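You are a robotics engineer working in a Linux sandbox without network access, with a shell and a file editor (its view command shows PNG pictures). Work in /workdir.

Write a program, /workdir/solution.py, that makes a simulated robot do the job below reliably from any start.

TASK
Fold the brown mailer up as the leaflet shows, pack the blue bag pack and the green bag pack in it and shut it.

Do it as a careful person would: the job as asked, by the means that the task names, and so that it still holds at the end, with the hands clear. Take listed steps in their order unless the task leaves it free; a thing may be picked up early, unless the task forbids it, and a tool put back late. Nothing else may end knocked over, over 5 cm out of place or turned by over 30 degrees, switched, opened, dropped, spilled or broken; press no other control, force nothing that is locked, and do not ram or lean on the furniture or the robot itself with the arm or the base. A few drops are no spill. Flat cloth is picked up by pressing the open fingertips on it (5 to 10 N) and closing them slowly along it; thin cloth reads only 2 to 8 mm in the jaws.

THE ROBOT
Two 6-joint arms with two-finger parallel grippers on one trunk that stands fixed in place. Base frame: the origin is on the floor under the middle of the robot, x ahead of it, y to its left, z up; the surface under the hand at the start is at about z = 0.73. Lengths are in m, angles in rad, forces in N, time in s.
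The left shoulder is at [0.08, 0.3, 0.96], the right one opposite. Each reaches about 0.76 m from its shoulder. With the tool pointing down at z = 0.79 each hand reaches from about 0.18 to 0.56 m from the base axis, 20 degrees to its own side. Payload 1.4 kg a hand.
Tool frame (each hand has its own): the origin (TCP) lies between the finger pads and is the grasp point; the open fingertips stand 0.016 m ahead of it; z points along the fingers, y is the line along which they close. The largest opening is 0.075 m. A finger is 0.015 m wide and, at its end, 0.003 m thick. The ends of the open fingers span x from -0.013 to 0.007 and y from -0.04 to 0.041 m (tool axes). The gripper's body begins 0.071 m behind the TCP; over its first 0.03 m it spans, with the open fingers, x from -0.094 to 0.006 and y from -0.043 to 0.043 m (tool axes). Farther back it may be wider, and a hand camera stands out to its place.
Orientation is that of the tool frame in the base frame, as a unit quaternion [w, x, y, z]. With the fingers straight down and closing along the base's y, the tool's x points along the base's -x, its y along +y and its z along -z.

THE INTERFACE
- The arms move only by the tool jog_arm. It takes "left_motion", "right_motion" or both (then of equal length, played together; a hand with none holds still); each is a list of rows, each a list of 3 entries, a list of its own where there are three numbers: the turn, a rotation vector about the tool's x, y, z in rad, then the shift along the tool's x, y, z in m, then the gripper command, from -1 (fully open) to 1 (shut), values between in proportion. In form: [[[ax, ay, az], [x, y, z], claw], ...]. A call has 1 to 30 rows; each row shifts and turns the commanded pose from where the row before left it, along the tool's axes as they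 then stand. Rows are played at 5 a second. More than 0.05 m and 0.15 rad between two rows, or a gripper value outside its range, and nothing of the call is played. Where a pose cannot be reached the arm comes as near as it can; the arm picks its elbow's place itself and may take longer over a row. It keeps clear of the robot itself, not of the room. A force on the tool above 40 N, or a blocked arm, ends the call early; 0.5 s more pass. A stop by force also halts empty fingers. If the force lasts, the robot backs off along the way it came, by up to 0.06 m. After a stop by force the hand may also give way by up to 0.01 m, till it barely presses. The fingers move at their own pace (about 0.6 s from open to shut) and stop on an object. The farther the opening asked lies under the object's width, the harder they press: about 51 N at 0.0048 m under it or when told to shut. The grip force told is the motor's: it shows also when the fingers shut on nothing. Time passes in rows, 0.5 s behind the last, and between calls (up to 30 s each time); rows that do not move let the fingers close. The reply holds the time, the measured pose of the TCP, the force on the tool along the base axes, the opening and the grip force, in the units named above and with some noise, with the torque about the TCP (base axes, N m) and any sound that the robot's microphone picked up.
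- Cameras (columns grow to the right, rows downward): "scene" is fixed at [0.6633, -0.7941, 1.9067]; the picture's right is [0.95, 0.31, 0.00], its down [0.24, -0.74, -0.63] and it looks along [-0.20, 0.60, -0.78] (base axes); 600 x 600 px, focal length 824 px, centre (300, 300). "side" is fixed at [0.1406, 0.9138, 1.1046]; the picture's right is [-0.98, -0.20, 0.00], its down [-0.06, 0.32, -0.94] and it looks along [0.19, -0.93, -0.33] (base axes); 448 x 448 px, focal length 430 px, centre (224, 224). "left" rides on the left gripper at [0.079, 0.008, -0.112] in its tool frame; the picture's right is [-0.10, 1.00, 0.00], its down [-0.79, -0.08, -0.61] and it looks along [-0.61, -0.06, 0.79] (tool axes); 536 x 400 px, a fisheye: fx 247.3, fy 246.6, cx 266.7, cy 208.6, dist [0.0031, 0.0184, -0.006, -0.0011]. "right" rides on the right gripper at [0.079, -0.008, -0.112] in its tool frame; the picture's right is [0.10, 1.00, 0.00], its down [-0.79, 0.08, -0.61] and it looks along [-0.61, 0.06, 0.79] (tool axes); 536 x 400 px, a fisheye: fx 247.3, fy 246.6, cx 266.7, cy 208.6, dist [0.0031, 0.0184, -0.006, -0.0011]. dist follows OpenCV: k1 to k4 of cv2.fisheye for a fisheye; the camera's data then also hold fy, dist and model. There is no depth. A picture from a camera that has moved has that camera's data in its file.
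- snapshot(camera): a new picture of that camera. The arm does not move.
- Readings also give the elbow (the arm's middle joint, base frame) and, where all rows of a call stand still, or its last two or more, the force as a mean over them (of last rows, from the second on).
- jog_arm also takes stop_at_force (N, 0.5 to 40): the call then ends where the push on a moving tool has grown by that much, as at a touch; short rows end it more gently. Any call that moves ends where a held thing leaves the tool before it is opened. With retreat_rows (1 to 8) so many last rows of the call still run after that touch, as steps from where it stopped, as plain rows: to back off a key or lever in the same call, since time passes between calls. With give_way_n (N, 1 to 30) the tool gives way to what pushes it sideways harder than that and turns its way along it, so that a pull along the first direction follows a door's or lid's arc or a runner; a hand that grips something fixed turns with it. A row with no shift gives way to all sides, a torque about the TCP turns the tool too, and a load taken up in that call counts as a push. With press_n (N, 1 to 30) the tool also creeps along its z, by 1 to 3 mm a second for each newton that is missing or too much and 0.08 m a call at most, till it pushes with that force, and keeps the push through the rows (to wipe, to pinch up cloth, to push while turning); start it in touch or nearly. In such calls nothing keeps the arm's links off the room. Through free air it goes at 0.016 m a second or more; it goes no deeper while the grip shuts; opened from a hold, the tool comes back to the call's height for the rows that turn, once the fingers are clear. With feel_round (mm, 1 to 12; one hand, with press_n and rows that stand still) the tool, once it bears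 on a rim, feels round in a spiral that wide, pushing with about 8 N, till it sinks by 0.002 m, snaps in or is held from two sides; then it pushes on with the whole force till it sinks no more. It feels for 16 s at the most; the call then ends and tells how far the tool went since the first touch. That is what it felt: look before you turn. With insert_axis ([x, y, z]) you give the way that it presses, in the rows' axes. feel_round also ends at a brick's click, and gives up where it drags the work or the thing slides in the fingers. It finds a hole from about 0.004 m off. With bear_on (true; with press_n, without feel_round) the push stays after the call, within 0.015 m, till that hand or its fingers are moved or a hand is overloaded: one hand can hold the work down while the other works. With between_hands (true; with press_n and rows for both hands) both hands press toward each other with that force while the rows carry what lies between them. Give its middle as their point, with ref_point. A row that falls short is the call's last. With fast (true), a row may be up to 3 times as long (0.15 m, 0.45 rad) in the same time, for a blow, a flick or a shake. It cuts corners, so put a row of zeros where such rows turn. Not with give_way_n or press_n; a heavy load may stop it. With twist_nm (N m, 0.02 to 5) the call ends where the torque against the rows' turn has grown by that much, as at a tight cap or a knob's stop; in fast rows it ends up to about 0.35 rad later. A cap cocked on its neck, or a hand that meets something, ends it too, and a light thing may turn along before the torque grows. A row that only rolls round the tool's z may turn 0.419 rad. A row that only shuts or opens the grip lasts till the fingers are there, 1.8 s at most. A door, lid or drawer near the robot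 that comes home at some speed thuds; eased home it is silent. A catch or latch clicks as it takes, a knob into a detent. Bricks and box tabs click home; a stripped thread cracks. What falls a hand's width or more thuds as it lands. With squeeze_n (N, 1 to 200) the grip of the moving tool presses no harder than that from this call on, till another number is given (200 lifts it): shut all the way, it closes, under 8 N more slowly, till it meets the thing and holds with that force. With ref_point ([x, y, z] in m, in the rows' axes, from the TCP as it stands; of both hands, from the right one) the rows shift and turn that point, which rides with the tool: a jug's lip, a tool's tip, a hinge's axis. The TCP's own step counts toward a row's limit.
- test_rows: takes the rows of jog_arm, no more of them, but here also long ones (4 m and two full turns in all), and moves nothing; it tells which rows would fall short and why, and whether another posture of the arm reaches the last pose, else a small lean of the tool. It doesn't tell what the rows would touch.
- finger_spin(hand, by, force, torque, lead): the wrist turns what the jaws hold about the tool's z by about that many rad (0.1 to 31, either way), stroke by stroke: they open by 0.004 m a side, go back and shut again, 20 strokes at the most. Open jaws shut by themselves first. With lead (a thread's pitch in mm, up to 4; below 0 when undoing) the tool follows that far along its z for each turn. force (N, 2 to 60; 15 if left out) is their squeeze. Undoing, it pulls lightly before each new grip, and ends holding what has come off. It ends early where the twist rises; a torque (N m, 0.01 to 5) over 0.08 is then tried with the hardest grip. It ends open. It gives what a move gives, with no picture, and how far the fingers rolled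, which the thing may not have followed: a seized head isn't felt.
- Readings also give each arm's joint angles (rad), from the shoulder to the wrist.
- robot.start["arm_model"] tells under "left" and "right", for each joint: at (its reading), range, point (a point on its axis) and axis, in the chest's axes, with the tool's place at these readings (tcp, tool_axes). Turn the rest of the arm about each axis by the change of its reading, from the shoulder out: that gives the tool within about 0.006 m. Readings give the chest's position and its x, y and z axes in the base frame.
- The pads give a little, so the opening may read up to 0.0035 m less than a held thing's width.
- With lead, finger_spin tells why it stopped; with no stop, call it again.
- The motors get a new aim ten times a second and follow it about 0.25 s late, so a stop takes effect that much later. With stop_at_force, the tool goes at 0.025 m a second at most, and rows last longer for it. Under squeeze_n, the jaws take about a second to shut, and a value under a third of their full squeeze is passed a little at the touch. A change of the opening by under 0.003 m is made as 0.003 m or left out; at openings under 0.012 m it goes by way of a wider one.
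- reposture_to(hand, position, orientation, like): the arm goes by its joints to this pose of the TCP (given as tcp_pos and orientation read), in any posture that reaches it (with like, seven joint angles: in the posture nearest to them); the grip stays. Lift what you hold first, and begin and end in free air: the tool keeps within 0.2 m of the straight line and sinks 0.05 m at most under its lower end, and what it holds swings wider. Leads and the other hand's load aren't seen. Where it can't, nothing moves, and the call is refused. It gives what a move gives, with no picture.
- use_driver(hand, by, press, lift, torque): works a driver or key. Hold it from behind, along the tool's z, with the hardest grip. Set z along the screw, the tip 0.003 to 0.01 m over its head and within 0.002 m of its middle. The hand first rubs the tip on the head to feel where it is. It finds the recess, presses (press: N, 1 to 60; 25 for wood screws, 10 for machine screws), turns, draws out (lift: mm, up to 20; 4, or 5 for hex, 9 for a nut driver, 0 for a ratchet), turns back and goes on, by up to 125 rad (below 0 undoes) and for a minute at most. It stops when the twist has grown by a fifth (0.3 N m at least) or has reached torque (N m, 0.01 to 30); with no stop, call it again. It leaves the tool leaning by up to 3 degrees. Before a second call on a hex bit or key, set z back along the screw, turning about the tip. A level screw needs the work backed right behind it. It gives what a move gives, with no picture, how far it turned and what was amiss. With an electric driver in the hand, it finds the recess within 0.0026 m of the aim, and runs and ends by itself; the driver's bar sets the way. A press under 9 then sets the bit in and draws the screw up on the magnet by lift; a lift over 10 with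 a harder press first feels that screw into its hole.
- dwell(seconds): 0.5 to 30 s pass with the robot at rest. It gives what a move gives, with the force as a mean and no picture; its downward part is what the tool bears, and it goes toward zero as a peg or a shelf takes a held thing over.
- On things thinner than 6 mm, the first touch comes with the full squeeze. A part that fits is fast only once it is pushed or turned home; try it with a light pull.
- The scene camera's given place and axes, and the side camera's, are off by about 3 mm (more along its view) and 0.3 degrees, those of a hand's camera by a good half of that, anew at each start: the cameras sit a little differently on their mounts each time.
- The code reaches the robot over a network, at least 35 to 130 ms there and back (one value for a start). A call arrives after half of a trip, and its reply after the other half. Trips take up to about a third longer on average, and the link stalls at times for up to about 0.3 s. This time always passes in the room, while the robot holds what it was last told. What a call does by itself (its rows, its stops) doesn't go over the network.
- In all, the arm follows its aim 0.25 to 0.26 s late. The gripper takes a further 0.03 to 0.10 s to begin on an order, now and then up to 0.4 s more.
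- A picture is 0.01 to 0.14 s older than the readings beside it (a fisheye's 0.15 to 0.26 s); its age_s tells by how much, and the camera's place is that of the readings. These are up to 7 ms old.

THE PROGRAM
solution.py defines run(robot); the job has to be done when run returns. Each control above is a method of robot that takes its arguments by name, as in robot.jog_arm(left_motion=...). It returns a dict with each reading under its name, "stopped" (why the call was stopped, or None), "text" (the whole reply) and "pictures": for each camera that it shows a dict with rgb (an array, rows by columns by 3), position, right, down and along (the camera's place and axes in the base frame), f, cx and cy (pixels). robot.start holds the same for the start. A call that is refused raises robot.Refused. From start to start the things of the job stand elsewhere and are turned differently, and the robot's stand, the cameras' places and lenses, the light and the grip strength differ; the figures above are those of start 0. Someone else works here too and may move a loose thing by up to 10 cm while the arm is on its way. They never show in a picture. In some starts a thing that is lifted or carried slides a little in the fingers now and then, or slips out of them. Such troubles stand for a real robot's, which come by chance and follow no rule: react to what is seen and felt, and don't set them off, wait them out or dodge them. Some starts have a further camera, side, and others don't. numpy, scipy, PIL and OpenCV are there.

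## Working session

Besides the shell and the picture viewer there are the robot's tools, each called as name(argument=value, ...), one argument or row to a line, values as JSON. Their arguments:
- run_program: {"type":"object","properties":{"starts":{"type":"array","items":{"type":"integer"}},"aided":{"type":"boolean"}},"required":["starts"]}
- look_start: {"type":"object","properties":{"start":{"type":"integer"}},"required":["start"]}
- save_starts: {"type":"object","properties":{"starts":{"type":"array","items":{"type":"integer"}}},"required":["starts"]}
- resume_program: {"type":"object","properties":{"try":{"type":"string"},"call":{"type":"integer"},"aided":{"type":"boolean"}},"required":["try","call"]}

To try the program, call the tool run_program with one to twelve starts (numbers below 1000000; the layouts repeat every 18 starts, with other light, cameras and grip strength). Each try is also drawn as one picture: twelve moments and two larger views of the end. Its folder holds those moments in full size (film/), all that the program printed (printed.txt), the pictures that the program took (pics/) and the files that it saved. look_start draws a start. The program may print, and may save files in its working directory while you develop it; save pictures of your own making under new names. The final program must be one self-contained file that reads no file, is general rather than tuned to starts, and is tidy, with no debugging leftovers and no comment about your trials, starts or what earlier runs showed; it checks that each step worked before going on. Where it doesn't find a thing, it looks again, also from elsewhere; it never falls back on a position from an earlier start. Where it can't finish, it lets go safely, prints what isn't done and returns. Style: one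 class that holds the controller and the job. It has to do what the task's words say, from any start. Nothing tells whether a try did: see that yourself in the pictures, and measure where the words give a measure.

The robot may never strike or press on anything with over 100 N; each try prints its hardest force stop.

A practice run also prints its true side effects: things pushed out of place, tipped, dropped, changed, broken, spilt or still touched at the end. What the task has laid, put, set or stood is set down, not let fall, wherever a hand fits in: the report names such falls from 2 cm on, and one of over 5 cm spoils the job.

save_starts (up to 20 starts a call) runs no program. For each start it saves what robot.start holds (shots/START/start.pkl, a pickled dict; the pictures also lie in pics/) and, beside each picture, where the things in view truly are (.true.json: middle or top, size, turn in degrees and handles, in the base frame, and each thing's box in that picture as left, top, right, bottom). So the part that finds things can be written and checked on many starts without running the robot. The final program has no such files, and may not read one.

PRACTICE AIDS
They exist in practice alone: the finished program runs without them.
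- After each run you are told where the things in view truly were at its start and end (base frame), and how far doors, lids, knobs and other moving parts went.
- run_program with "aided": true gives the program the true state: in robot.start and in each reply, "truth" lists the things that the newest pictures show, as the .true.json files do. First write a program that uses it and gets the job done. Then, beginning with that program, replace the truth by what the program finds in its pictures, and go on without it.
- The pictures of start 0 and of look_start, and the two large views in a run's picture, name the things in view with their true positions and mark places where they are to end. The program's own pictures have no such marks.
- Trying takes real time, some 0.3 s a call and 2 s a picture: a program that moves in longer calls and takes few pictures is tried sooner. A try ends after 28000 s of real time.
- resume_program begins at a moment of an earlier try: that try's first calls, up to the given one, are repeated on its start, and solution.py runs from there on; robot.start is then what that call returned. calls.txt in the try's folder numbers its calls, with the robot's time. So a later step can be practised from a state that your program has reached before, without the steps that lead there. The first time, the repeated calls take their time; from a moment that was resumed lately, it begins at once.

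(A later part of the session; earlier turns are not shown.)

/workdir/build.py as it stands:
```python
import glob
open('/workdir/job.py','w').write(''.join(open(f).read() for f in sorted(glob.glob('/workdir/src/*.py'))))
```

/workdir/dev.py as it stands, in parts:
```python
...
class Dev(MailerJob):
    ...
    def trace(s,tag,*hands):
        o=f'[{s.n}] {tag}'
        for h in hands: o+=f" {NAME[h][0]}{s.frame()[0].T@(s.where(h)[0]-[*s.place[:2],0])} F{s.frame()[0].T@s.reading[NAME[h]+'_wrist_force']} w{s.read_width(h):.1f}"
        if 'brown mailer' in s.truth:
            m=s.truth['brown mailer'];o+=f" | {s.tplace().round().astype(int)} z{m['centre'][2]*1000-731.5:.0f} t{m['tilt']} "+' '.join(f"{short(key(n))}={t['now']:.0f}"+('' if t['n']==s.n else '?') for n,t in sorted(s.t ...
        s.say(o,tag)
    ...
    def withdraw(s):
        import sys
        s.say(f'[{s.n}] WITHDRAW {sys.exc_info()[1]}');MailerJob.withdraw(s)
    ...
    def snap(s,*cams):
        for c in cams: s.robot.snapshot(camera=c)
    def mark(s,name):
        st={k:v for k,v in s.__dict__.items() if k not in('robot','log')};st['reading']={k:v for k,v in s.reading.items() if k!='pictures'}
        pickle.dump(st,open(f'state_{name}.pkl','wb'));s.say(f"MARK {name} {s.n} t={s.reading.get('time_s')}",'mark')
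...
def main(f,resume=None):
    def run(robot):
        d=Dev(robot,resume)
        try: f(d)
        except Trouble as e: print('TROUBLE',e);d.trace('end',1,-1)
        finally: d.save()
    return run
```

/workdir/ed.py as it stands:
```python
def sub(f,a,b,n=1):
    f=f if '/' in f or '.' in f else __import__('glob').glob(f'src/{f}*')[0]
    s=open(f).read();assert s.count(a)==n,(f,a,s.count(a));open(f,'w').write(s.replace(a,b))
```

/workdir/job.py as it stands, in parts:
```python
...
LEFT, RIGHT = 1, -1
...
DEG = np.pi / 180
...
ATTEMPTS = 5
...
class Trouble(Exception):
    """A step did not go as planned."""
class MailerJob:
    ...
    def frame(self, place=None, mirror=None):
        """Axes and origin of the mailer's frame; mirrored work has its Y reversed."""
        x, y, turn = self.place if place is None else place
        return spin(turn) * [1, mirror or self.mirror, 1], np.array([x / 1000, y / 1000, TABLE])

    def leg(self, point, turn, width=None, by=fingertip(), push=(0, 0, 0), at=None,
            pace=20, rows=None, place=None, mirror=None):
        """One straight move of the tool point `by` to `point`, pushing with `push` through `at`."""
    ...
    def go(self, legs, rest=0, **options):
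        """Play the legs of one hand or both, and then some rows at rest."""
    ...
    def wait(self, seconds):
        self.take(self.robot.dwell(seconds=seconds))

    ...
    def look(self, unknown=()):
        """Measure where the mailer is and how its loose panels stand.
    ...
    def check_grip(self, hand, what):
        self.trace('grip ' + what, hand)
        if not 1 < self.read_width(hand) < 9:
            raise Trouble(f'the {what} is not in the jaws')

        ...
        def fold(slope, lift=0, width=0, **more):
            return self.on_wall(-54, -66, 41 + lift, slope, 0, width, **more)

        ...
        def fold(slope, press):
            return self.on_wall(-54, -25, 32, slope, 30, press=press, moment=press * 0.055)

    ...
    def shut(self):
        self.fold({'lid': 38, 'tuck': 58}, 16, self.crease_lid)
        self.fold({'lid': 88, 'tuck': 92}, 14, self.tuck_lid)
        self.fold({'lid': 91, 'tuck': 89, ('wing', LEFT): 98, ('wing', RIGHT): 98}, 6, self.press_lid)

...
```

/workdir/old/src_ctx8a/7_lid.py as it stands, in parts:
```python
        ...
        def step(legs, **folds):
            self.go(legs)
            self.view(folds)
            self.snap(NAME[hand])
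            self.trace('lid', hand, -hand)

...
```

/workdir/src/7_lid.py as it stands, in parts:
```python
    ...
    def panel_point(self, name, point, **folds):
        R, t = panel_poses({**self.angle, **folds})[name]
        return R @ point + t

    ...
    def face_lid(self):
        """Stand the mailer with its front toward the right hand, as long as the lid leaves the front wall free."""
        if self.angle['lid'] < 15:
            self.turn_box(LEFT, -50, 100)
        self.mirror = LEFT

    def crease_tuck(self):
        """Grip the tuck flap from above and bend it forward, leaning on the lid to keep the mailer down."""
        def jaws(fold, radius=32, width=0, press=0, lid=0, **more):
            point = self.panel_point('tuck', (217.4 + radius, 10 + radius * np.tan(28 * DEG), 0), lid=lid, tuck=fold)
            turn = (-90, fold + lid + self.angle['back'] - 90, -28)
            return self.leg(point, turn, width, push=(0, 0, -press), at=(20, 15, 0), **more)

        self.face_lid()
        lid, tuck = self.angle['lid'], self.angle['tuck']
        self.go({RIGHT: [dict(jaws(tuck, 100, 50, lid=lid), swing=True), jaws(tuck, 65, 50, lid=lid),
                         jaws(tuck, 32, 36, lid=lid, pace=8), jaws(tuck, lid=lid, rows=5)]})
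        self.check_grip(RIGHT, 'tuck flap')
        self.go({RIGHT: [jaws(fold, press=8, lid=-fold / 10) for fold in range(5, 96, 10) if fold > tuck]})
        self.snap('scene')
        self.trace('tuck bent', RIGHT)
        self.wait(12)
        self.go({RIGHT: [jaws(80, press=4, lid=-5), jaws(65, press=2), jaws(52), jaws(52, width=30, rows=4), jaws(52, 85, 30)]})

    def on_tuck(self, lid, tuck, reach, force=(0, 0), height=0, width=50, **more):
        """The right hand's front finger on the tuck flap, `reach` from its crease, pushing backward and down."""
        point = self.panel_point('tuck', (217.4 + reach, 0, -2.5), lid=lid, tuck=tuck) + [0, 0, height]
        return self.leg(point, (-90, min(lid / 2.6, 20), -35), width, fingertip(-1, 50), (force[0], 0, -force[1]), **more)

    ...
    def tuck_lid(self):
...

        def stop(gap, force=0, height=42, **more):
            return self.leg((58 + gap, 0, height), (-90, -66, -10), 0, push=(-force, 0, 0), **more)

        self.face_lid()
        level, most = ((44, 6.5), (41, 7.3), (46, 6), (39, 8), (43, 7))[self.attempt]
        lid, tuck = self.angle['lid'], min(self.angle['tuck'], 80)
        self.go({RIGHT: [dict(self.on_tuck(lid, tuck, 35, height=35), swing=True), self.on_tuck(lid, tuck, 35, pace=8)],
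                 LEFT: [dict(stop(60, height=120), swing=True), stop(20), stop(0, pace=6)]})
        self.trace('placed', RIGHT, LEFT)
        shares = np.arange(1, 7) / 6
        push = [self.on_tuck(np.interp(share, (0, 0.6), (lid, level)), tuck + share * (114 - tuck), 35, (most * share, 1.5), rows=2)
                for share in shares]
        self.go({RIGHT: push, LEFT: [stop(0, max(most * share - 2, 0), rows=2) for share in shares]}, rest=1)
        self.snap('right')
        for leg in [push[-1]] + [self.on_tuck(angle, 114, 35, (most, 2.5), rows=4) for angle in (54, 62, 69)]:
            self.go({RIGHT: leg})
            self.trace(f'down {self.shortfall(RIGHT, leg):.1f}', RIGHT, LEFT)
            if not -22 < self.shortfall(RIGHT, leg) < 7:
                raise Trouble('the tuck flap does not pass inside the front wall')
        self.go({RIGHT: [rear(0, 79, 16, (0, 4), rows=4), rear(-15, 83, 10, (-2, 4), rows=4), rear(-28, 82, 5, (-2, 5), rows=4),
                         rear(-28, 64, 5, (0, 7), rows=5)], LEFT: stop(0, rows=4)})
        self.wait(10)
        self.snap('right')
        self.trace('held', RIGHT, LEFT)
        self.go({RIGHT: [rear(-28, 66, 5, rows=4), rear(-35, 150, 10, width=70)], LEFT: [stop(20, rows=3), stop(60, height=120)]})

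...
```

```bash
cd /workdir; cp -r src old/src_ctx14a; python - <<'EOF'
from ed import sub
s=open('src/7_lid.py').read()
a=s.index("    def crease_tuck(self):");b=s.index("    def on_tuck(")
s=s[:a]+'''    def back_stop(self, gap, force=0, height=42, **more):
        """The left hand's shut fingertips behind the back wall."""
        return self.leg((58 + gap, 0, height), (-90, -66, -10), 0, push=(-force, 0, 0), **more)

    def stop_approach(self):
        return [dict(self.back_stop(60, height=120), swing=True), self.back_stop(20), self.back_stop(0, pace=6)]

    def stop_retreat(self):
        return [self.back_stop(20, rows=3), self.back_stop(60, height=120)]

    def crease_tuck(self):
        """Grip the tuck flap from above and bend it forward, while the other hand backs the mailer."""
        def jaws(fold, radius=32, width=0, force=0, lid=0, **more):
            point = self.panel_point('tuck', (217.4 + radius, 10 + radius * np.tan(28 * DEG), 0), lid=lid, tuck=fold)
            turn = (-90, fold + lid + self.angle['back'] - 90, -28)
            return self.leg(point, turn, width, push=(force, 0, -force), at=(54, 15, 60), **more)

        def bend(*steps):
            self.go({RIGHT: [jaws(fold, force=force, lid=lid, rows=2) for fold, force, lid in steps],
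                     LEFT: [self.back_stop(0, max(force - 1, 0), rows=2) for _, force, _ in steps]})
            return self.gap(RIGHT, jaws(steps[-1][0], lid=steps[-1][2]))

        self.face_lid()
        lid, tuck = self.angle['lid'], self.angle['tuck']
        self.go({RIGHT: [dict(jaws(tuck, 100, 50, lid=lid), swing=True), jaws(tuck, 65, 50, lid=lid),
                         jaws(tuck, 32, 36, lid=lid, pace=8), jaws(tuck, lid=lid, rows=5)], LEFT: self.stop_approach()})
        self.check_grip(RIGHT, 'tuck flap')
        steps = np.c_[np.linspace(tuck, 97, 13), np.interp(range(13), (0, 4), (0, 3.5 + lid / 15)),
                      np.interp(range(13), (0, 6), (lid, -3))][1:]
        for part in np.split(steps, 4):
            gap = bend(*part)
            self.snap('scene')
            self.trace(f'tuck bent {self.frame()[0].T @ gap}', RIGHT, LEFT)
            if gap[2] > 14:
                raise Trouble('the tuck flap has slid in the jaws')
        self.wait(12)
        bend((80, 2, -2), (65, 1, 0), (52, 0, 0))
        self.go({RIGHT: [jaws(52, width=30, rows=4), jaws(52, 85, 30)], LEFT: self.stop_retreat()})

'''+s[b:]
open('src/7_lid.py','w').write(s)
sub('7','''        def stop(gap, force=0, height=42, **more):
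            return self.leg((58 + gap, 0, height), (-90, -66, -10), 0, push=(-force, 0, 0), **more)

''','')
sub('7',"LEFT: [dict(stop(60, height=120), swing=True), stop(20), stop(0, pace=6)]})","LEFT: self.stop_approach()})")
sub('7',"[stop(0, max(most","[self.back_stop(0, max(most")
sub('7',"LEFT: stop(0, rows=4)","LEFT: self.back_stop(0, rows=4)")
sub('7',"LEFT: [stop(20, rows=3), stop(60, height=120)]","LEFT: self.stop_retreat()")
EOF
python build.py; cat > solution.py <<'EOF'
import sys; sys.path.insert(0,'/workdir')
from dev import *
def f(d):
    d.HIDE='ear|inner|outer|wall top|wing'; d.QUIET=True
    d.fold({'tuck': 54}, 19, d.crease_tuck)
    d.angle['tuck'] = np.clip(d.angle['tuck'], 52, 56)
    d.shut()
run=main(f,('074_start51',361))
EOF
```

```text
(no output)
```

resume_program(
  try="074_start51",
  call=361,
  aided=true,
)

```text
start 51: the program ran to its end; ended at 1187 s after 78 calls; force stops 0; side effects: none; picture: runs/076_start51/film.png
truly, at the start (base frame, m): brown mailer middle [0.39, 0.056, 0.731], turned -104.0 degrees; blue bag pack middle [0.593, 0.278, 0.738], turned 113.0 degrees; brown mailer inside top [0.394, 0.055, 0.733], turned -104.0 degrees; green bag pack middle [0.508, -0.186, 0.738], turned 145.0 degrees; brown mailer left inner wall middle [0.434, 0.239, 0.731], turned to 0.0 degrees (shut 90.0, open 0.0); brown mailer left front ear middle [0.337, 0.186, 0.731], turned to -0.0 degrees (shut 90.0, open 0.0); brown mailer right inner wall middle [0.346, -0.127, 0.731], turned to 0.0 degrees (shut 90.0, open 0.0); brown mailer left wall top middle [0.427, 0.208, 0.731], turned to 0.0 degrees (shut 90.0, open 0.0); brown mailer right wall top middle [0.354, -0.095, 0.731], turned to 0.0 degrees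 (shut 90.0, open 0.0); brown mailer left outer wall middle [0.419, 0.176, 0.731], turned to -0.0 degrees (shut 90.0, open 0.0); brown mailer right outer wall middle [0.361, -0.063, 0.731], turned to -0.0 degrees (shut 90.0, open 0.0)
truly, at the end (base frame, m): brown mailer middle [0.456, -0.044, 0.731], turned 11.0 degrees; blue bag pack middle [0.447, -0.047, 0.741], turned -169.0 degrees; brown mailer inside top [0.455, -0.04, 0.733], turned 11.0 degrees; green bag pack middle [0.45, -0.039, 0.758], turned 11.0 degrees; brown mailer left front ear middle [0.373, -0.091, 0.76], turned to 89.5 degrees (shut 90.0, open 0.0); brown mailer tuck flap middle [0.463, -0.079, 0.88], turned to 40.9 degrees (shut 90.0, open 0.0); brown mailer left lid wing middle [0.38, -0.055, 0.82], turned to 103.2 degrees (shut 90.0, open 0.0); brown mailer left wall top middle [0.367, -0.062, 0.791], turned to 81.6 degrees (shut 90.0, open 0.0); brown mailer left outer wall middle [0.364, -0.062, 0.761], turned to 89.6 degrees (shut 90.0, open 0.0); brown mailer front wall middle [0.466, -0.097, 0.761], turned to 90.2 degrees (shut 90.0, open 0.0); brown mailer left inner wall middle [0.371, -0.061, 0.763], turned to 97.6 degrees (shut 90.0, open 0.0); brown mailer left back ear middle [0.362, -0.033, 0.759], turned to 89.5 degrees (shut 90.0, open 0.0); brown mailer lid middle [0.452, -0.023, 0.832], turned to 35.6 degrees (shut 90.0, open 0.0); brown mailer right lid wing middle [0.531, -0.025, 0.82], turned to 103.2 degrees (shut 90.0, open 0.0); brown mailer back wall middle [0.446, 0.008, 0.761], turned to 91.3 degrees (shut 90.0, open 0.0); brown mailer right wall top middle [0.544, -0.027, 0.791], turned to 80.9 degrees (shut 90.0, open 0.0)
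truly, parts that move: brown mailer left inner wall turns from 90 (shut) to 0 (open) degrees: 0 at the start, -0.1 to 110.4 on the way, 97.6 at the end; brown mailer left front ear turns from 90 (shut) to 0 (open) degrees: -0 at the start, -19.1 to 142.7 on the way, 89.5 at the end; brown mailer right inner wall turns from 90 (shut) to 0 (open) degrees: 0 at the start, 0 to 109.2 on the way, 98.3 at the end; brown mailer left wall top turns from 90 (shut) to 0 (open) degrees: 0 at the start, 0 to 96 on the way, 81.6 at the end; brown mailer right wall top turns from 90 (shut) to 0 (open) degrees: 0 at the start, 0 to 98.1 on the way, 80.9 at the end; brown mailer left outer wall turns from 90 (shut) to 0 (open) degrees: -0 at the start, -0 to 90.4 on the way, 89.6 at the end; brown mailer right outer wall turns from 90 (shut) to 0 (open) degrees: -0 at the start, -0 to 90.4 on the way, 89.6 at the end; brown mailer left back ear turns from 90 (shut) to 0 (open) degrees: 0 at the start, -15.7 to 152 on the way, 89.5 at the end
Setback: reach.
TROUBLE the panel lid does not stay folded
```

```bash
cd /workdir; cat runs/076_start51/full.txt | cut -c1-220
```

```text
[363] grip tuck flap r[ 52.2  28.  198.2] F[-0.   2.5  3.7] w2.0 | [453 -49 101] z0 t0 back=90 front=90?
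[365] tuck bent [ 6.4 -2.4 -0.8] r[ 41.   29.4 195.3] F[ 0.5 -3.3  3.2] w2.0 l[54.8 -2.7 43.2] F[3.1 2.4 3.3] w0.0 | [452 -52  99] z0 t0 back=90 front=90? tuck=21
[367] tuck bent [ 1.1 -3.4 -1.6] r[ 38.8  30.4 189.1] F[-2.5  2.1  3.9] w2.0 l[53.7 -2.9 43.8] F[4.1 1.8 2.8] w0.0 | [453 -53 100] z2 t2 back=90 front=90? lid=-2 tuck=48
[369] tuck bent [-0.1 -3.4 -0.2] r[ 32.6  30.4 176.5] F[-0.8 -0.7  4.7] w2.0 l[53.7 -2.9 43.8] F[3.6 1.9 3.4] w0.0 | [454 -55 100] z4 t3 back=90 front=90? lid=-2 tuck=74
TIGHT 369 right -0.21 [ 0.26  0.88  2.29 -1.75  0.58  1.7 ] ['bend', 'crease_tuck']
REACH 369 right 5 6 [ 0.26  0.88  2.29 -1.75  0.58  1.7 ]
[369] WITHDRAW reach
[389] look [450.5 -43.6  99.9] 0.85 420 err [-2.5 -0.6  0.9] t0 lid=5(1) tuck=40(41)
MARK crease_tuck 389 t=1040.3
[392] insist 2.0 -2.5 r[-38.1   1.3 116.8] F[-0.6  0.5  3.3] w49.6 | [454 -49 100] z-0 t0 back=91 front=90 lid=60 tuck=49
[394] lid bent r[-38.8   0.6 115.9] F[0.3 0.1 4.1] w49.6 | [454 -49 100] z-0 t0 back=91 front=90 lid=61 tuck=49
[399] look [452.1 -48.4 100.7] 0.94 389 err [-2.9 -2.4 -0.3] t0 lid=39(36) tuck=36(41)
[402] insist 2.0 -2.9 r[-34.7   5.5 123.3] F[-0.1 -0.7  2.9] w49.6 | [455 -46 101] z-0 t0 back=91 front=90 lid=58 tuck=41
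[404] lid bent r[-35.7   5.3 122.1] F[0.1 0.1 3.9] w49.6 | [455 -46 101] z-0 t0 back=91 front=90 lid=58 tuck=41
[409] look [452.2 -48.2 100.8] 0.94 388 err [-2.8 -2.2 -0.2] t0 lid=39(36) tuck=36(41)
[412] insist 2.0 -3.8 r[-34.    5.8 122.4] F[ 0.7 -0.4  3.4] w49.6 | [455 -45 101] z-0 t0 back=91 front=90 lid=58 tuck=41
[414] lid bent r[-34.8   5.3 121.7] F[ 0.9 -0.1  3.2] w49.6 | [455 -45 101] z-0 t0 back=91 front=90 lid=59 tuck=41
[419] look [451.9 -47.7 100.8] 0.94 385 err [-3.1 -2.7 -0.2] t0 lid=39(36) tuck=35(41)
[422] insist 2.0 -6.0 r[-34.3   5.6 120.2] F[-0.1  0.   3.8] w49.6 | [455 -45 101] z-0 t0 back=91 front=90 lid=59 tuck=42
[424] lid bent r[-34.5   5.7 119. ] F[-0.   0.3  3.9] w49.6 | [455 -45 101] z-0 t0 back=91 front=90 lid=60 tuck=42
[429] look [452.1 -46.7 100.9] 0.93 389 err [-2.9 -1.7 -0.1] t0 lid=39(36) tuck=36(41)
[432] insist 2.0 -4.4 r[-34.8   4.6 121.6] F[ 0.7 -0.7  3.7] w49.6 | [455 -44 101] z-0 t0 back=91 front=90 lid=59 tuck=42
[434] lid bent r[-35.6   4.4 120.5] F[ 0.8 -0.2  3.1] w49.6 | [455 -44 101] z-0 t0 back=91 front=90 lid=59 tuck=42
[439] look [452.7 -46.3 101. ] 0.94 384 err [-3.3 -2.3 -0. ] t0 lid=39(36) tuck=36(41)
[439] end l[448.9  58.6 179.7] F[0.3 1.4 0.1] w75.0 r[-300.   206.7  176.4] F[-0.5 -0.3  1.3] w69.7 | [456 -44 101] z-0 t0 back=91 front=90 lid=36 tuck=41
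```

```bash
cd /workdir; grep -H "look.*tuck" runs/074_start*/full.txt runs/067_start*/full.txt | sed -e 's/runs.//' -e 's/.full.txt//' -e 's/look \[.*\] t/t/' | awk -F: '{a[$1]=a[$1] " |" $2} END{for(k in a) print k a[k]}' | sed -e 's/\[[0-9]*\] t[0-9]*//g' | sort | cut -c1-220
```

```text
067_start36 | lid=2(1) tuck=55(54) | lid=37(34) tuck=52(54) | lid=91(92) tuck=92(88) | lid=92(92) tuck=89(88) Lw=98(103) Rw=98(103)
067_start37 | lid=0(-0) tuck=57(54) | lid=40(36) tuck=51(56) | lid=90(92) tuck=92(88) | lid=92(92) tuck=89(88) Lw=98(103) Rw=98(103)
067_start42 | lid=1(1) tuck=50(54) | lid=38(35) tuck=51(54) | lid=90(92) tuck=92(88) | lid=91(92) tuck=89(88) Lw=98(103) Rw=98(103)
067_start43 | lid=1(-0) tuck=52(54) | lid=38(35) tuck=52(55) | lid=91(92) tuck=92(88) | lid=92(92) tuck=89(88) Lw=98(103) Rw=98(103)
067_start44 | lid=4(-0) tuck=48(54) | lid=39(36) tuck=51(54) | lid=90(92) tuck=92(88) | lid=91(92) tuck=89(88) Lw=98(103) Rw=98(103)
067_start45 | lid=2(-1) tuck=50(55) | lid=39(37) tuck=54(56) | lid=91(92) tuck=92(88) | lid=92(92) tuck=89(88) Lw=98(103) Rw=98(103)
074_start38 | lid=4(-1) tuck=49(55) | lid=38(34) tuck=50(55) | lid=91(92) tuck=92(88) | lid=91(92) tuck=89(88) Lw=98(103) Rw=98(103)
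074_start39 | lid=3(0) tuck=45(54) | lid=38(35) tuck=49(54) | lid=90(92) tuck=92(88) | lid=92(92) tuck=89(88) Lw=98(103) Rw=98(103)
074_start40 | lid=2(-0) tuck=52(54) | lid=35(34) tuck=53(54) | lid=91(92) tuck=92(88) | lid=91(92) tuck=89(88) Lw=98(103) Rw=98(103)
074_start41 | lid=6(0) tuck=47(54) | lid=37(36) tuck=49(54) | lid=91(92) tuck=92(88) | lid=92(92) tuck=89(88) Lw=98(103) Rw=98(103)
074_start46 | lid=3(0) tuck=50(53) | lid=37(34) tuck=50(53) | lid=89(92) tuck=92(88) | lid=92(92) tuck=89(88) Lw=98(103) Rw=98(103)
074_start47 | lid=0(-0) tuck=59(54) | lid=39(38) tuck=52(55) | lid=90(92) tuck=92(88) | lid=92(92) tuck=89(88) Lw=98(103) Rw=98(103)
074_start48 | lid=3(-0) tuck=50(53) | lid=39(35) tuck=45(53) | lid=92(92) tuck=92(88) | lid=92(92) tuck=89(88) Lw=98(103) Rw=98(103)
074_start49 | lid=3(-0) tuck=44(52) | lid=37(35) tuck=51(52) | lid=90(92) tuck=92(88) | lid=91(92) tuck=89(88) Lw=98(103) Rw=98(103)
074_start50 | lid=3(0) tuck=43(53) | lid=38(35) tuck=47(53) | lid=90(92) tuck=92(88) | lid=92(92) tuck=89(88) Lw=98(103) Rw=98(103)
074_start51 | lid=23(26) tuck=24(14) | lid=32(32) tuck=17(12) | lid=38(38) tuck=13(4) | lid=42(41) tuck=4(4) | lid=43(42) tuck=2(3)
```

```bash
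cd /workdir; python - <<'EOF'
from ed import sub
sub('7',"""        steps = np.c_[np.linspace(tuck, 97, 13), np.interp(range(13), (0, 4), (0, 3.5 + lid / 15)),
                      np.interp(range(13), (0, 6), (lid, -3))][1:]
""","""        steps = np.c_[np.linspace(tuck, 94, 13), np.interp(range(13), (0, 4, 12), (0, 3.5 + lid / 15, 4.5 + lid / 15)),
                      np.interp(range(13), (0, 6, 12), (lid, -3, -9))][1:]
""")
sub('7',"bend((80, 2, -2), (65, 1, 0), (52, 0, 0))","bend((80, 2, -5), (65, 1, 0), (52, 0, 0))")
sub('9',"""    def fold(self, expected, margin, step, *arguments, clicks=0):
        \"\"\"Repeat a step till its panels are seen within `margin` degrees of the expected folds, and its tabs are heard.\"\"\"
        self.clicks = 0
        for self.attempt in range(ATTEMPTS):
            try:
                step(*arguments)
                self.angle.update(expected)
            except Trouble as trouble:
                print(f'Setback: {trouble}.')
                self.withdraw()
            self.look(expected)
            if all(self.angle[name] > angle - margin for name, angle in expected.items()) and self.clicks >= clicks:
                self.mark(step.__name__ + ''.join(map(str, arguments)))
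                return
        raise Trouble(f'the panel {next(iter(expected))} does not stay folded')
""","""    def fold(self, expected, margin, step, *arguments, whole=False):
        \"\"\"Repeat a step till its panels are seen within `margin` degrees of the expected folds.

        Where the eye cannot tell enough, `whole` also asks that the step has passed all its own checks.\"\"\"
        self.clicks = 0
        for self.attempt in range(ATTEMPTS):
            passed = not whole
            try:
                step(*arguments)
                self.angle.update(expected)
                passed = True
            except Trouble as trouble:
                print(f'Setback: {trouble}.')
                self.withdraw()
            self.look(expected)
            if passed and all(self.angle[name] > angle - margin for name, angle in expected.items()):
                self.mark(step.__name__ + ''.join(map(str, arguments)))
                return
        raise Trouble('a panel does not stay folded')
""")
sub('9',"self.roll_side, hand, clicks=2)","self.roll_side, hand, whole=True)")
sub('9',"self.fold({'tuck': 54}, 19, self.crease_tuck)","self.fold({'tuck': 54}, 19, self.crease_tuck, whole=True)")
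sub('9',"{'lid': 38, 'tuck': 58}, 16","{'lid': 38, 'tuck': 54}, 16")
EOF
python build.py; cat > solution.py <<'EOF'
import sys; sys.path.insert(0,'/workdir')
from dev import *
def f(d):
    d.HIDE='ear|inner|outer|wall top|wing'; d.QUIET=True
    d.fold({'tuck': 54}, 19, d.crease_tuck, whole=True)
    d.angle['tuck'] = np.clip(d.angle['tuck'], 52, 56)
    d.shut()
run=main(f,('074_start51',361))
EOF
```

```text
(no output)
```

resume_program(
  try="074_start51",
  call=361,
  aided=true,
)

```text
start 51: the program ran to its end; ended at 1132 s after 49 calls; force stops 0; side effects: none; picture: runs/077_start51/film.png
truly, at the start (base frame, m): brown mailer middle [0.39, 0.056, 0.731], turned -104.0 degrees; blue bag pack middle [0.593, 0.278, 0.738], turned 113.0 degrees; brown mailer inside top [0.394, 0.055, 0.733], turned -104.0 degrees; green bag pack middle [0.508, -0.186, 0.738], turned 145.0 degrees; brown mailer left inner wall middle [0.434, 0.239, 0.731], turned to 0.0 degrees (shut 90.0, open 0.0); brown mailer left front ear middle [0.337, 0.186, 0.731], turned to -0.0 degrees (shut 90.0, open 0.0); brown mailer right inner wall middle [0.346, -0.127, 0.731], turned to 0.0 degrees (shut 90.0, open 0.0); brown mailer left wall top middle [0.427, 0.208, 0.731], turned to 0.0 degrees (shut 90.0, open 0.0); brown mailer right wall top middle [0.354, -0.095, 0.731], turned to 0.0 degrees (shut 90.0, open 0.0); brown mailer left outer wall middle [0.419, 0.176, 0.731], turned to -0.0 degrees (shut 90.0, open 0.0); brown mailer right outer wall middle [0.361, -0.063, 0.731], turned to -0.0 degrees (shut 90.0, open 0.0)
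truly, at the end (base frame, m): brown mailer inside top [0.457, -0.079, 0.733], turned 12.0 degrees; brown mailer left wall top middle [0.37, -0.103, 0.791], turned to 81.6 degrees (shut 90.0, open 0.0); brown mailer left outer wall middle [0.367, -0.103, 0.761], turned to 89.6 degrees (shut 90.0, open 0.0); brown mailer left inner wall middle [0.374, -0.102, 0.763], turned to 97.6 degrees (shut 90.0, open 0.0); brown mailer front wall middle [0.47, -0.136, 0.761], turned to 89.4 degrees (shut 90.0, open 0.0); brown mailer tuck flap middle [0.469, -0.133, 0.76], turned to 88.1 degrees (shut 90.0, open 0.0); brown mailer lid middle [0.458, -0.083, 0.788], turned to 91.5 degrees (shut 90.0, open 0.0); brown mailer back wall middle [0.447, -0.031, 0.761], turned to 91.0 degrees (shut 90.0, open 0.0); brown mailer right wall top middle [0.546, -0.064, 0.791], turned to 80.9 degrees (shut 90.0, open 0.0); brown mailer right lid wing middle [0.533, -0.066, 0.767], turned to 103.2 degrees (shut 90.0, open 0.0); brown mailer right inner wall middle [0.542, -0.065, 0.763], turned to 98.3 degrees (shut 90.0, open 0.0); brown mailer right outer wall middle [0.549, -0.063, 0.761], turned to 89.6 degrees (shut 90.0, open 0.0)
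truly, parts that move: brown mailer left inner wall turns from 90 (shut) to 0 (open) degrees: 0 at the start, 0 to 97.6 on the way, 97.6 at the end; brown mailer left front ear turns from 90 (shut) to 0 (open) degrees: -0 at the start, -0 to 89.5 on the way, 89.5 at the end; brown mailer right inner wall turns from 90 (shut) to 0 (open) degrees: 0 at the start, 0 to 98.3 on the way, 98.3 at the end; brown mailer left wall top turns from 90 (shut) to 0 (open) degrees: 0 at the start, 0 to 81.6 on the way, 81.6 at the end; brown mailer right wall top turns from 90 (shut) to 0 (open) degrees: 0 at the start, 0 to 80.9 on the way, 80.9 at the end; brown mailer left outer wall turns from 90 (shut) to 0 (open) degrees: -0 at the start, -0 to 89.6 on the way, 89.6 at the end; brown mailer right outer wall turns from 90 (shut) to 0 (open) degrees: -0 at the start, -0 to 89.6 on the way, 89.6 at the end; brown mailer front wall turns from 90 (shut) to 0 (open) degrees: 90.3 at the start, 89.2 to 90.3 on the way, 89.4 at the end
```

```bash
cd /workdir; cat runs/077_start51/full.txt | cut -c1-220; sed -i "s/,361))/,371))/" solution.py
```

```text
[363] grip tuck flap r[ 52.6  29.4 198.1] F[-1.6  4.6  2.2] w2.0 | [453 -50 101] z-0 t0 back=90 front=90
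[365] tuck bent [ 5.7 -2.1 -1.9] r[ 42.   29.1 196.6] F[-0.5 -2.8  3.4] w2.0 l[54.8 -2.2 43.2] F[5.  2.1 3. ] w0.0 | [453 -51  99] z0 t0 back=90 front=90 tuck=20
[367] tuck bent [ 1.4 -3.  -2. ] r[ 39.1  30.  190.1] F[-1.9 -1.2  2.2] w2.0 l[54.6 -2.8 43.8] F[4.2 0.7 1.9] w0.0 | [453 -52 100] z0 t1 back=90 front=90 lid=-3 tuck=47
[369] tuck bent [-0.9 -3.4 -0.1] r[ 40.   30.4 178.5] F[-1.7 -0.7  5.5] w2.0 l[54.5 -3.  44. ] F[4.1 0.8 2.3] w0.0 | [455 -54 101] z4 t4 back=90 front=90 lid=-5 tuck=73
[371] tuck bent [-3.5 -5.9  1.8] r[ 44.8  32.9 164.9] F[-0.7 -0.9  5.8] w2.2 l[53.9 -2.1 43.6] F[4.7 2.7 2.6] w0.0 | [453 -58 101] z8 t8 back=90 front=90 lid=-5 tuck=97
[378] look [457.3 -53.2  99.7] 0.88 458 err [-3.7 -1.2  0.7] t0 lid=1(-1) tuck=53(52)
MARK crease_tuck 378 t=1032.3
[381] insist 2.0 -3.8 r[-35.    1.4 115.3] F[ 0.2 -0.8  3.8] w50.1 | [461 -53  99] z-0 t0 back=91 front=90 lid=57 tuck=66
[383] lid bent r[-35.2   1.2 114.5] F[-0.4  0.3  3.5] w50.1 | [461 -53  99] z-0 t0 back=91 front=90 lid=58 tuck=66
[388] look [457.2 -55.8  99.4] 0.94 396 err [-3.8 -2.8 -0.6] t0 lid=37(34) tuck=53(57)
MARK crease_lid 388 t=1063.3
[389] placed r[-15.6   2.5 155. ] F[ 0.4 -0.8  2.6] w50.1 l[56.7  1.2 43.4] F[3.1 1.4 2.8] w0.0 | [461 -53 100] z-0 t0 back=91 front=90 lid=34 tuck=59
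[392] down -3.3 r[ -3.1   1.3 118.4] F[-7.5  2.   5.9] w50.4 l[56.2 -0.9 41.3] F[7.1 2.6 2.2] w0.0 | [463 -54 100] z0 t0 back=90 front=90 lid=42 tuck=116
[393] down -1.2 r[-12.3  -0.5 101. ] F[-3.9 -0.6  5.4] w50.4 l[55.7  0.2 40.3] F[8.  2.7 2.4] w0.0 | [464 -53 100] z-0 t0 back=90 front=90 lid=54 tuck=116
[394] down -2.1 r[-15.    0.7  86.4] F[-4.9 -0.9  4.1] w50.4 l[55.7  0.2 40.3] F[7.4 1.  2.1] w0.0 | [464 -53 100] z-0 t0 back=90 front=90 lid=62 tuck=116
[395] down -2.1 r[-16.    0.2  75. ] F[-3.5 -1.   3.7] w50.4 l[55.7  0.2 40.3] F[8.9 1.7 2.5] w0.0 | [464 -53 100] z-0 t0 back=90 front=90 lid=70 tuck=116
[398] held r[-62.5  11.9  59. ] F[-2.6  3.1 15.6] w49.6 l[54.4  0.3 41.1] F[1.5 0.3 1.7] w0.0 | [458 -84 102] z-0 t0 back=91 front=89 lid=92 tuck=88
[403] look [454.1 -85.4 102.2] 0.95 327 err [-3.9 -2.4  0.2] t0 lid=89(92) tuck=92(88)
MARK tuck_lid 403 t=1099.2
[405] pressed r[-27.2   8.4  58.5] F[-0.   0.3 13.2] w0.0 | [458 -83 102] z-0 t0 back=91 front=89 lid=92 tuck=88
[410] look [454.1 -84.9 102.7] 0.89 367 err [-3.9 -1.9  0.7] t0 lid=92(92) tuck=89(88) Lw=98(103) Rw=98(103)
MARK press_lid 410 t=1131.9
```

resume_program(
  try="074_start51",
  call=371,
  aided=true,
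)

```text
start 51: the program ran to its end; ended at 1167 s after 48 calls; force stops 0; side effects: none; picture: runs/078_start51/film.png
truly, at the start (base frame, m): brown mailer middle [0.39, 0.056, 0.731], turned -104.0 degrees; blue bag pack middle [0.593, 0.278, 0.738], turned 113.0 degrees; brown mailer inside top [0.394, 0.055, 0.733], turned -104.0 degrees; green bag pack middle [0.508, -0.186, 0.738], turned 145.0 degrees; brown mailer left inner wall middle [0.434, 0.239, 0.731], turned to 0.0 degrees (shut 90.0, open 0.0); brown mailer left front ear middle [0.337, 0.186, 0.731], turned to -0.0 degrees (shut 90.0, open 0.0); brown mailer right inner wall middle [0.346, -0.127, 0.731], turned to 0.0 degrees (shut 90.0, open 0.0); brown mailer left wall top middle [0.427, 0.208, 0.731], turned to 0.0 degrees (shut 90.0, open 0.0); brown mailer right wall top middle [0.354, -0.095, 0.731], turned to 0.0 degrees (shut 90.0, open 0.0); brown mailer left outer wall middle [0.419, 0.176, 0.731], turned to -0.0 degrees (shut 90.0, open 0.0); brown mailer right outer wall middle [0.361, -0.063, 0.731], turned to -0.0 degrees (shut 90.0, open 0.0)
truly, at the end (base frame, m): brown mailer middle [0.455, -0.032, 0.731], turned 1.0 degrees; brown mailer inside top [0.455, -0.028, 0.733], turned 1.0 degrees; brown mailer front wall middle [0.456, -0.086, 0.761], turned to 89.4 degrees (shut 90.0, open 0.0); brown mailer tuck flap middle [0.456, -0.083, 0.76], turned to 88.1 degrees (shut 90.0, open 0.0); brown mailer left wall top middle [0.365, -0.033, 0.791], turned to 81.6 degrees (shut 90.0, open 0.0); brown mailer left outer wall middle [0.362, -0.033, 0.761], turned to 89.6 degrees (shut 90.0, open 0.0); brown mailer left inner wall middle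 [0.369, -0.033, 0.763], turned to 97.6 degrees (shut 90.0, open 0.0); brown mailer left lid wing middle [0.377, -0.032, 0.767], turned to 99.9 degrees (shut 90.0, open 0.0); brown mailer lid middle [0.455, -0.032, 0.788], turned to 91.5 degrees (shut 90.0, open 0.0); brown mailer back wall middle [0.455, 0.021, 0.761], turned to 91.0 degrees (shut 90.0, open 0.0); brown mailer right wall top middle [0.545, -0.031, 0.791], turned to 81.0 degrees (shut 90.0, open 0.0)
truly, parts that move: brown mailer left inner wall turns from 90 (shut) to 0 (open) degrees: 0 at the start, 0 to 97.6 on the way, 97.6 at the end; brown mailer left front ear turns from 90 (shut) to 0 (open) degrees: -0 at the start, -0 to 89.5 on the way, 89.5 at the end; brown mailer right inner wall turns from 90 (shut) to 0 (open) degrees: 0 at the start, 0 to 98.3 on the way, 98.2 at the end; brown mailer left wall top turns from 90 (shut) to 0 (open) degrees: 0 at the start, 0 to 81.6 on the way, 81.6 at the end; brown mailer right wall top turns from 90 (shut) to 0 (open) degrees: 0 at the start, 0 to 81 on the way, 81 at the end; brown mailer left outer wall turns from 90 (shut) to 0 (open) degrees: -0 at the start, -0 to 89.6 on the way, 89.6 at the end; brown mailer right outer wall turns from 90 (shut) to 0 (open) degrees: -0 at the start, -0 to 89.6 on the way, 89.6 at the end; brown mailer tuck flap turns from 90 (shut) to 0 (open) degrees: -0.6 at the start, -0.6 to 115.7 on the way, 88.1 at the end
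```

```bash
cd /workdir; cat runs/078_start51/full.txt | cut -c1-220
```

```text
[372] grip tuck flap r[-10.3  26.5 175. ] F[-2.1  4.2 -0.2] w2.0 | [474  10  86] z2 t1 back=90 front=90 lid=26 tuck=20
[374] tuck bent [-0.9 -1.3  3.7] r[ 14.3  28.3 180. ] F[-5.8  3.7  1.7] w2.2 l[57.3  3.4 36.3] F[ 3.7 -2.5  0.1] w0.0 | [474   7  88] z6 t6 back=90 front=90 lid=20 tuck=36
[376] tuck bent [-5.8 -5.9  5.2] r[ 41.8  32.9 177.7] F[-3.7  1.3  4.2] w2.2 l[53.1  5.6 36.3] F[3.2 1.4 1. ] w0.0 | [468  -6  88] z24 t26 back=90 front=90 lid=24 tuck=57
[378] tuck bent [-3.4 -7.7  6.3] r[ 41.2  34.7 169. ] F[-0.2  0.2  5. ] w2.2 l[53.3  5.2 35.7] F[ 1.4  1.2 -1. ] w0.0 | [468  -7  89] z26 t29 back=90 front=90 lid=26 tuck=72
[380] tuck bent [ -3.7 -11.7  10.6] r[ 45.   38.7 156. ] F[-1.5  1.9  5.3] w2.2 l[50.7  6.5 35.7] F[ 3.5 -0.1 -0.4] w0.0 | [465 -13  89] z32 t36 back=90 front=90 lid=27 tuck=91
[387] look [453.8  -3.5  84.3] 0.84 430 err [-3.2 -1.5  0.3] t0 lid=28(27) tuck=41(43)
MARK crease_tuck 387 t=1067.7
[390] insist 2.0 -1.8 r[-34.3   4.4 117.7] F[1.5 0.3 2.7] w50.1 | [457  -2  84] z-0 t0 back=91 front=90 lid=58 tuck=56
[392] lid bent r[-34.7   4.7 116.8] F[ 1.6 -0.6  2.8] w50.1 | [457  -2  84] z-0 t0 back=91 front=90 lid=58 tuck=56
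[397] look [457.7  -1.3  84.8] 0.90 402 err [-3.3 -2.3 -0.2] t0 lid=37(34) tuck=51(54)
MARK crease_lid 397 t=1098.4
[398] placed r[-16.5   3.7 157.7] F[-0.1 -0.8  3.2] w50.1 l[57.4  1.1 46.1] F[ 0.7 -2.6  0.6] w0.0 | [461   1  85] z-0 t0 back=91 front=90 lid=34 tuck=54
[401] down -9.7 r[  6.2  -9.7 132.2] F[-7.8  3.7  4.7] w50.4 l[56.7 -0.6 43.5] F[4.9 1.5 0.6] w0.0 | [473  -3  90] z6 t5 back=90 front=90 lid=39 tuck=116
[402] down -0.5 r[ -9.2 -11.  112.6] F[-0.8 -5.   2.1] w50.4 l[55.   0.2 43.5] F[5.2 1.4 1.2] w0.0 | [472   0  90] z-0 t0 back=90 front=90 lid=49 tuck=116
[403] down 0.0 r[-13.2 -11.   98.1] F[-5.4 -0.8  5.2] w50.4 l[55.   0.2 43.5] F[4.5 0.2 0.2] w0.0 | [472   0  90] z-0 t0 back=90 front=90 lid=58 tuck=116
[404] down 0.2 r[-15.7 -10.2  82.8] F[-4.1 -2.   4.6] w50.4 l[55.   0.2 43.5] F[5.8 0.9 0.4] w0.0 | [472   0  90] z-0 t0 back=90 front=90 lid=67 tuck=116
[407] held r[-68.7   8.9  59.4] F[-3.1  2.3 14.1] w49.6 l[54.1  2.  42.7] F[-0.4  1.7  1.1] w0.0 | [454 -35  91] z-0 t0 back=91 front=89 lid=92 tuck=88
[412] look [452.  -32.9  90.6] 0.97 330 err [-3.  -0.9 -0.4] t0 lid=89(92) tuck=92(88)
MARK tuck_lid 412 t=1134.0
[414] pressed r[-30.3   8.1  58.6] F[-1.5  2.3 13.7] w0.0 | [455 -32  91] z-0 t0 back=91 front=89 lid=92 tuck=88
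[419] look [451.8 -32.5  91. ] 0.92 350 err [-3.2 -0.5  0. ] t0 lid=92(92) tuck=89(88) Lw=98(100) Rw=98(103)
MARK press_lid 419 t=1167.0
```

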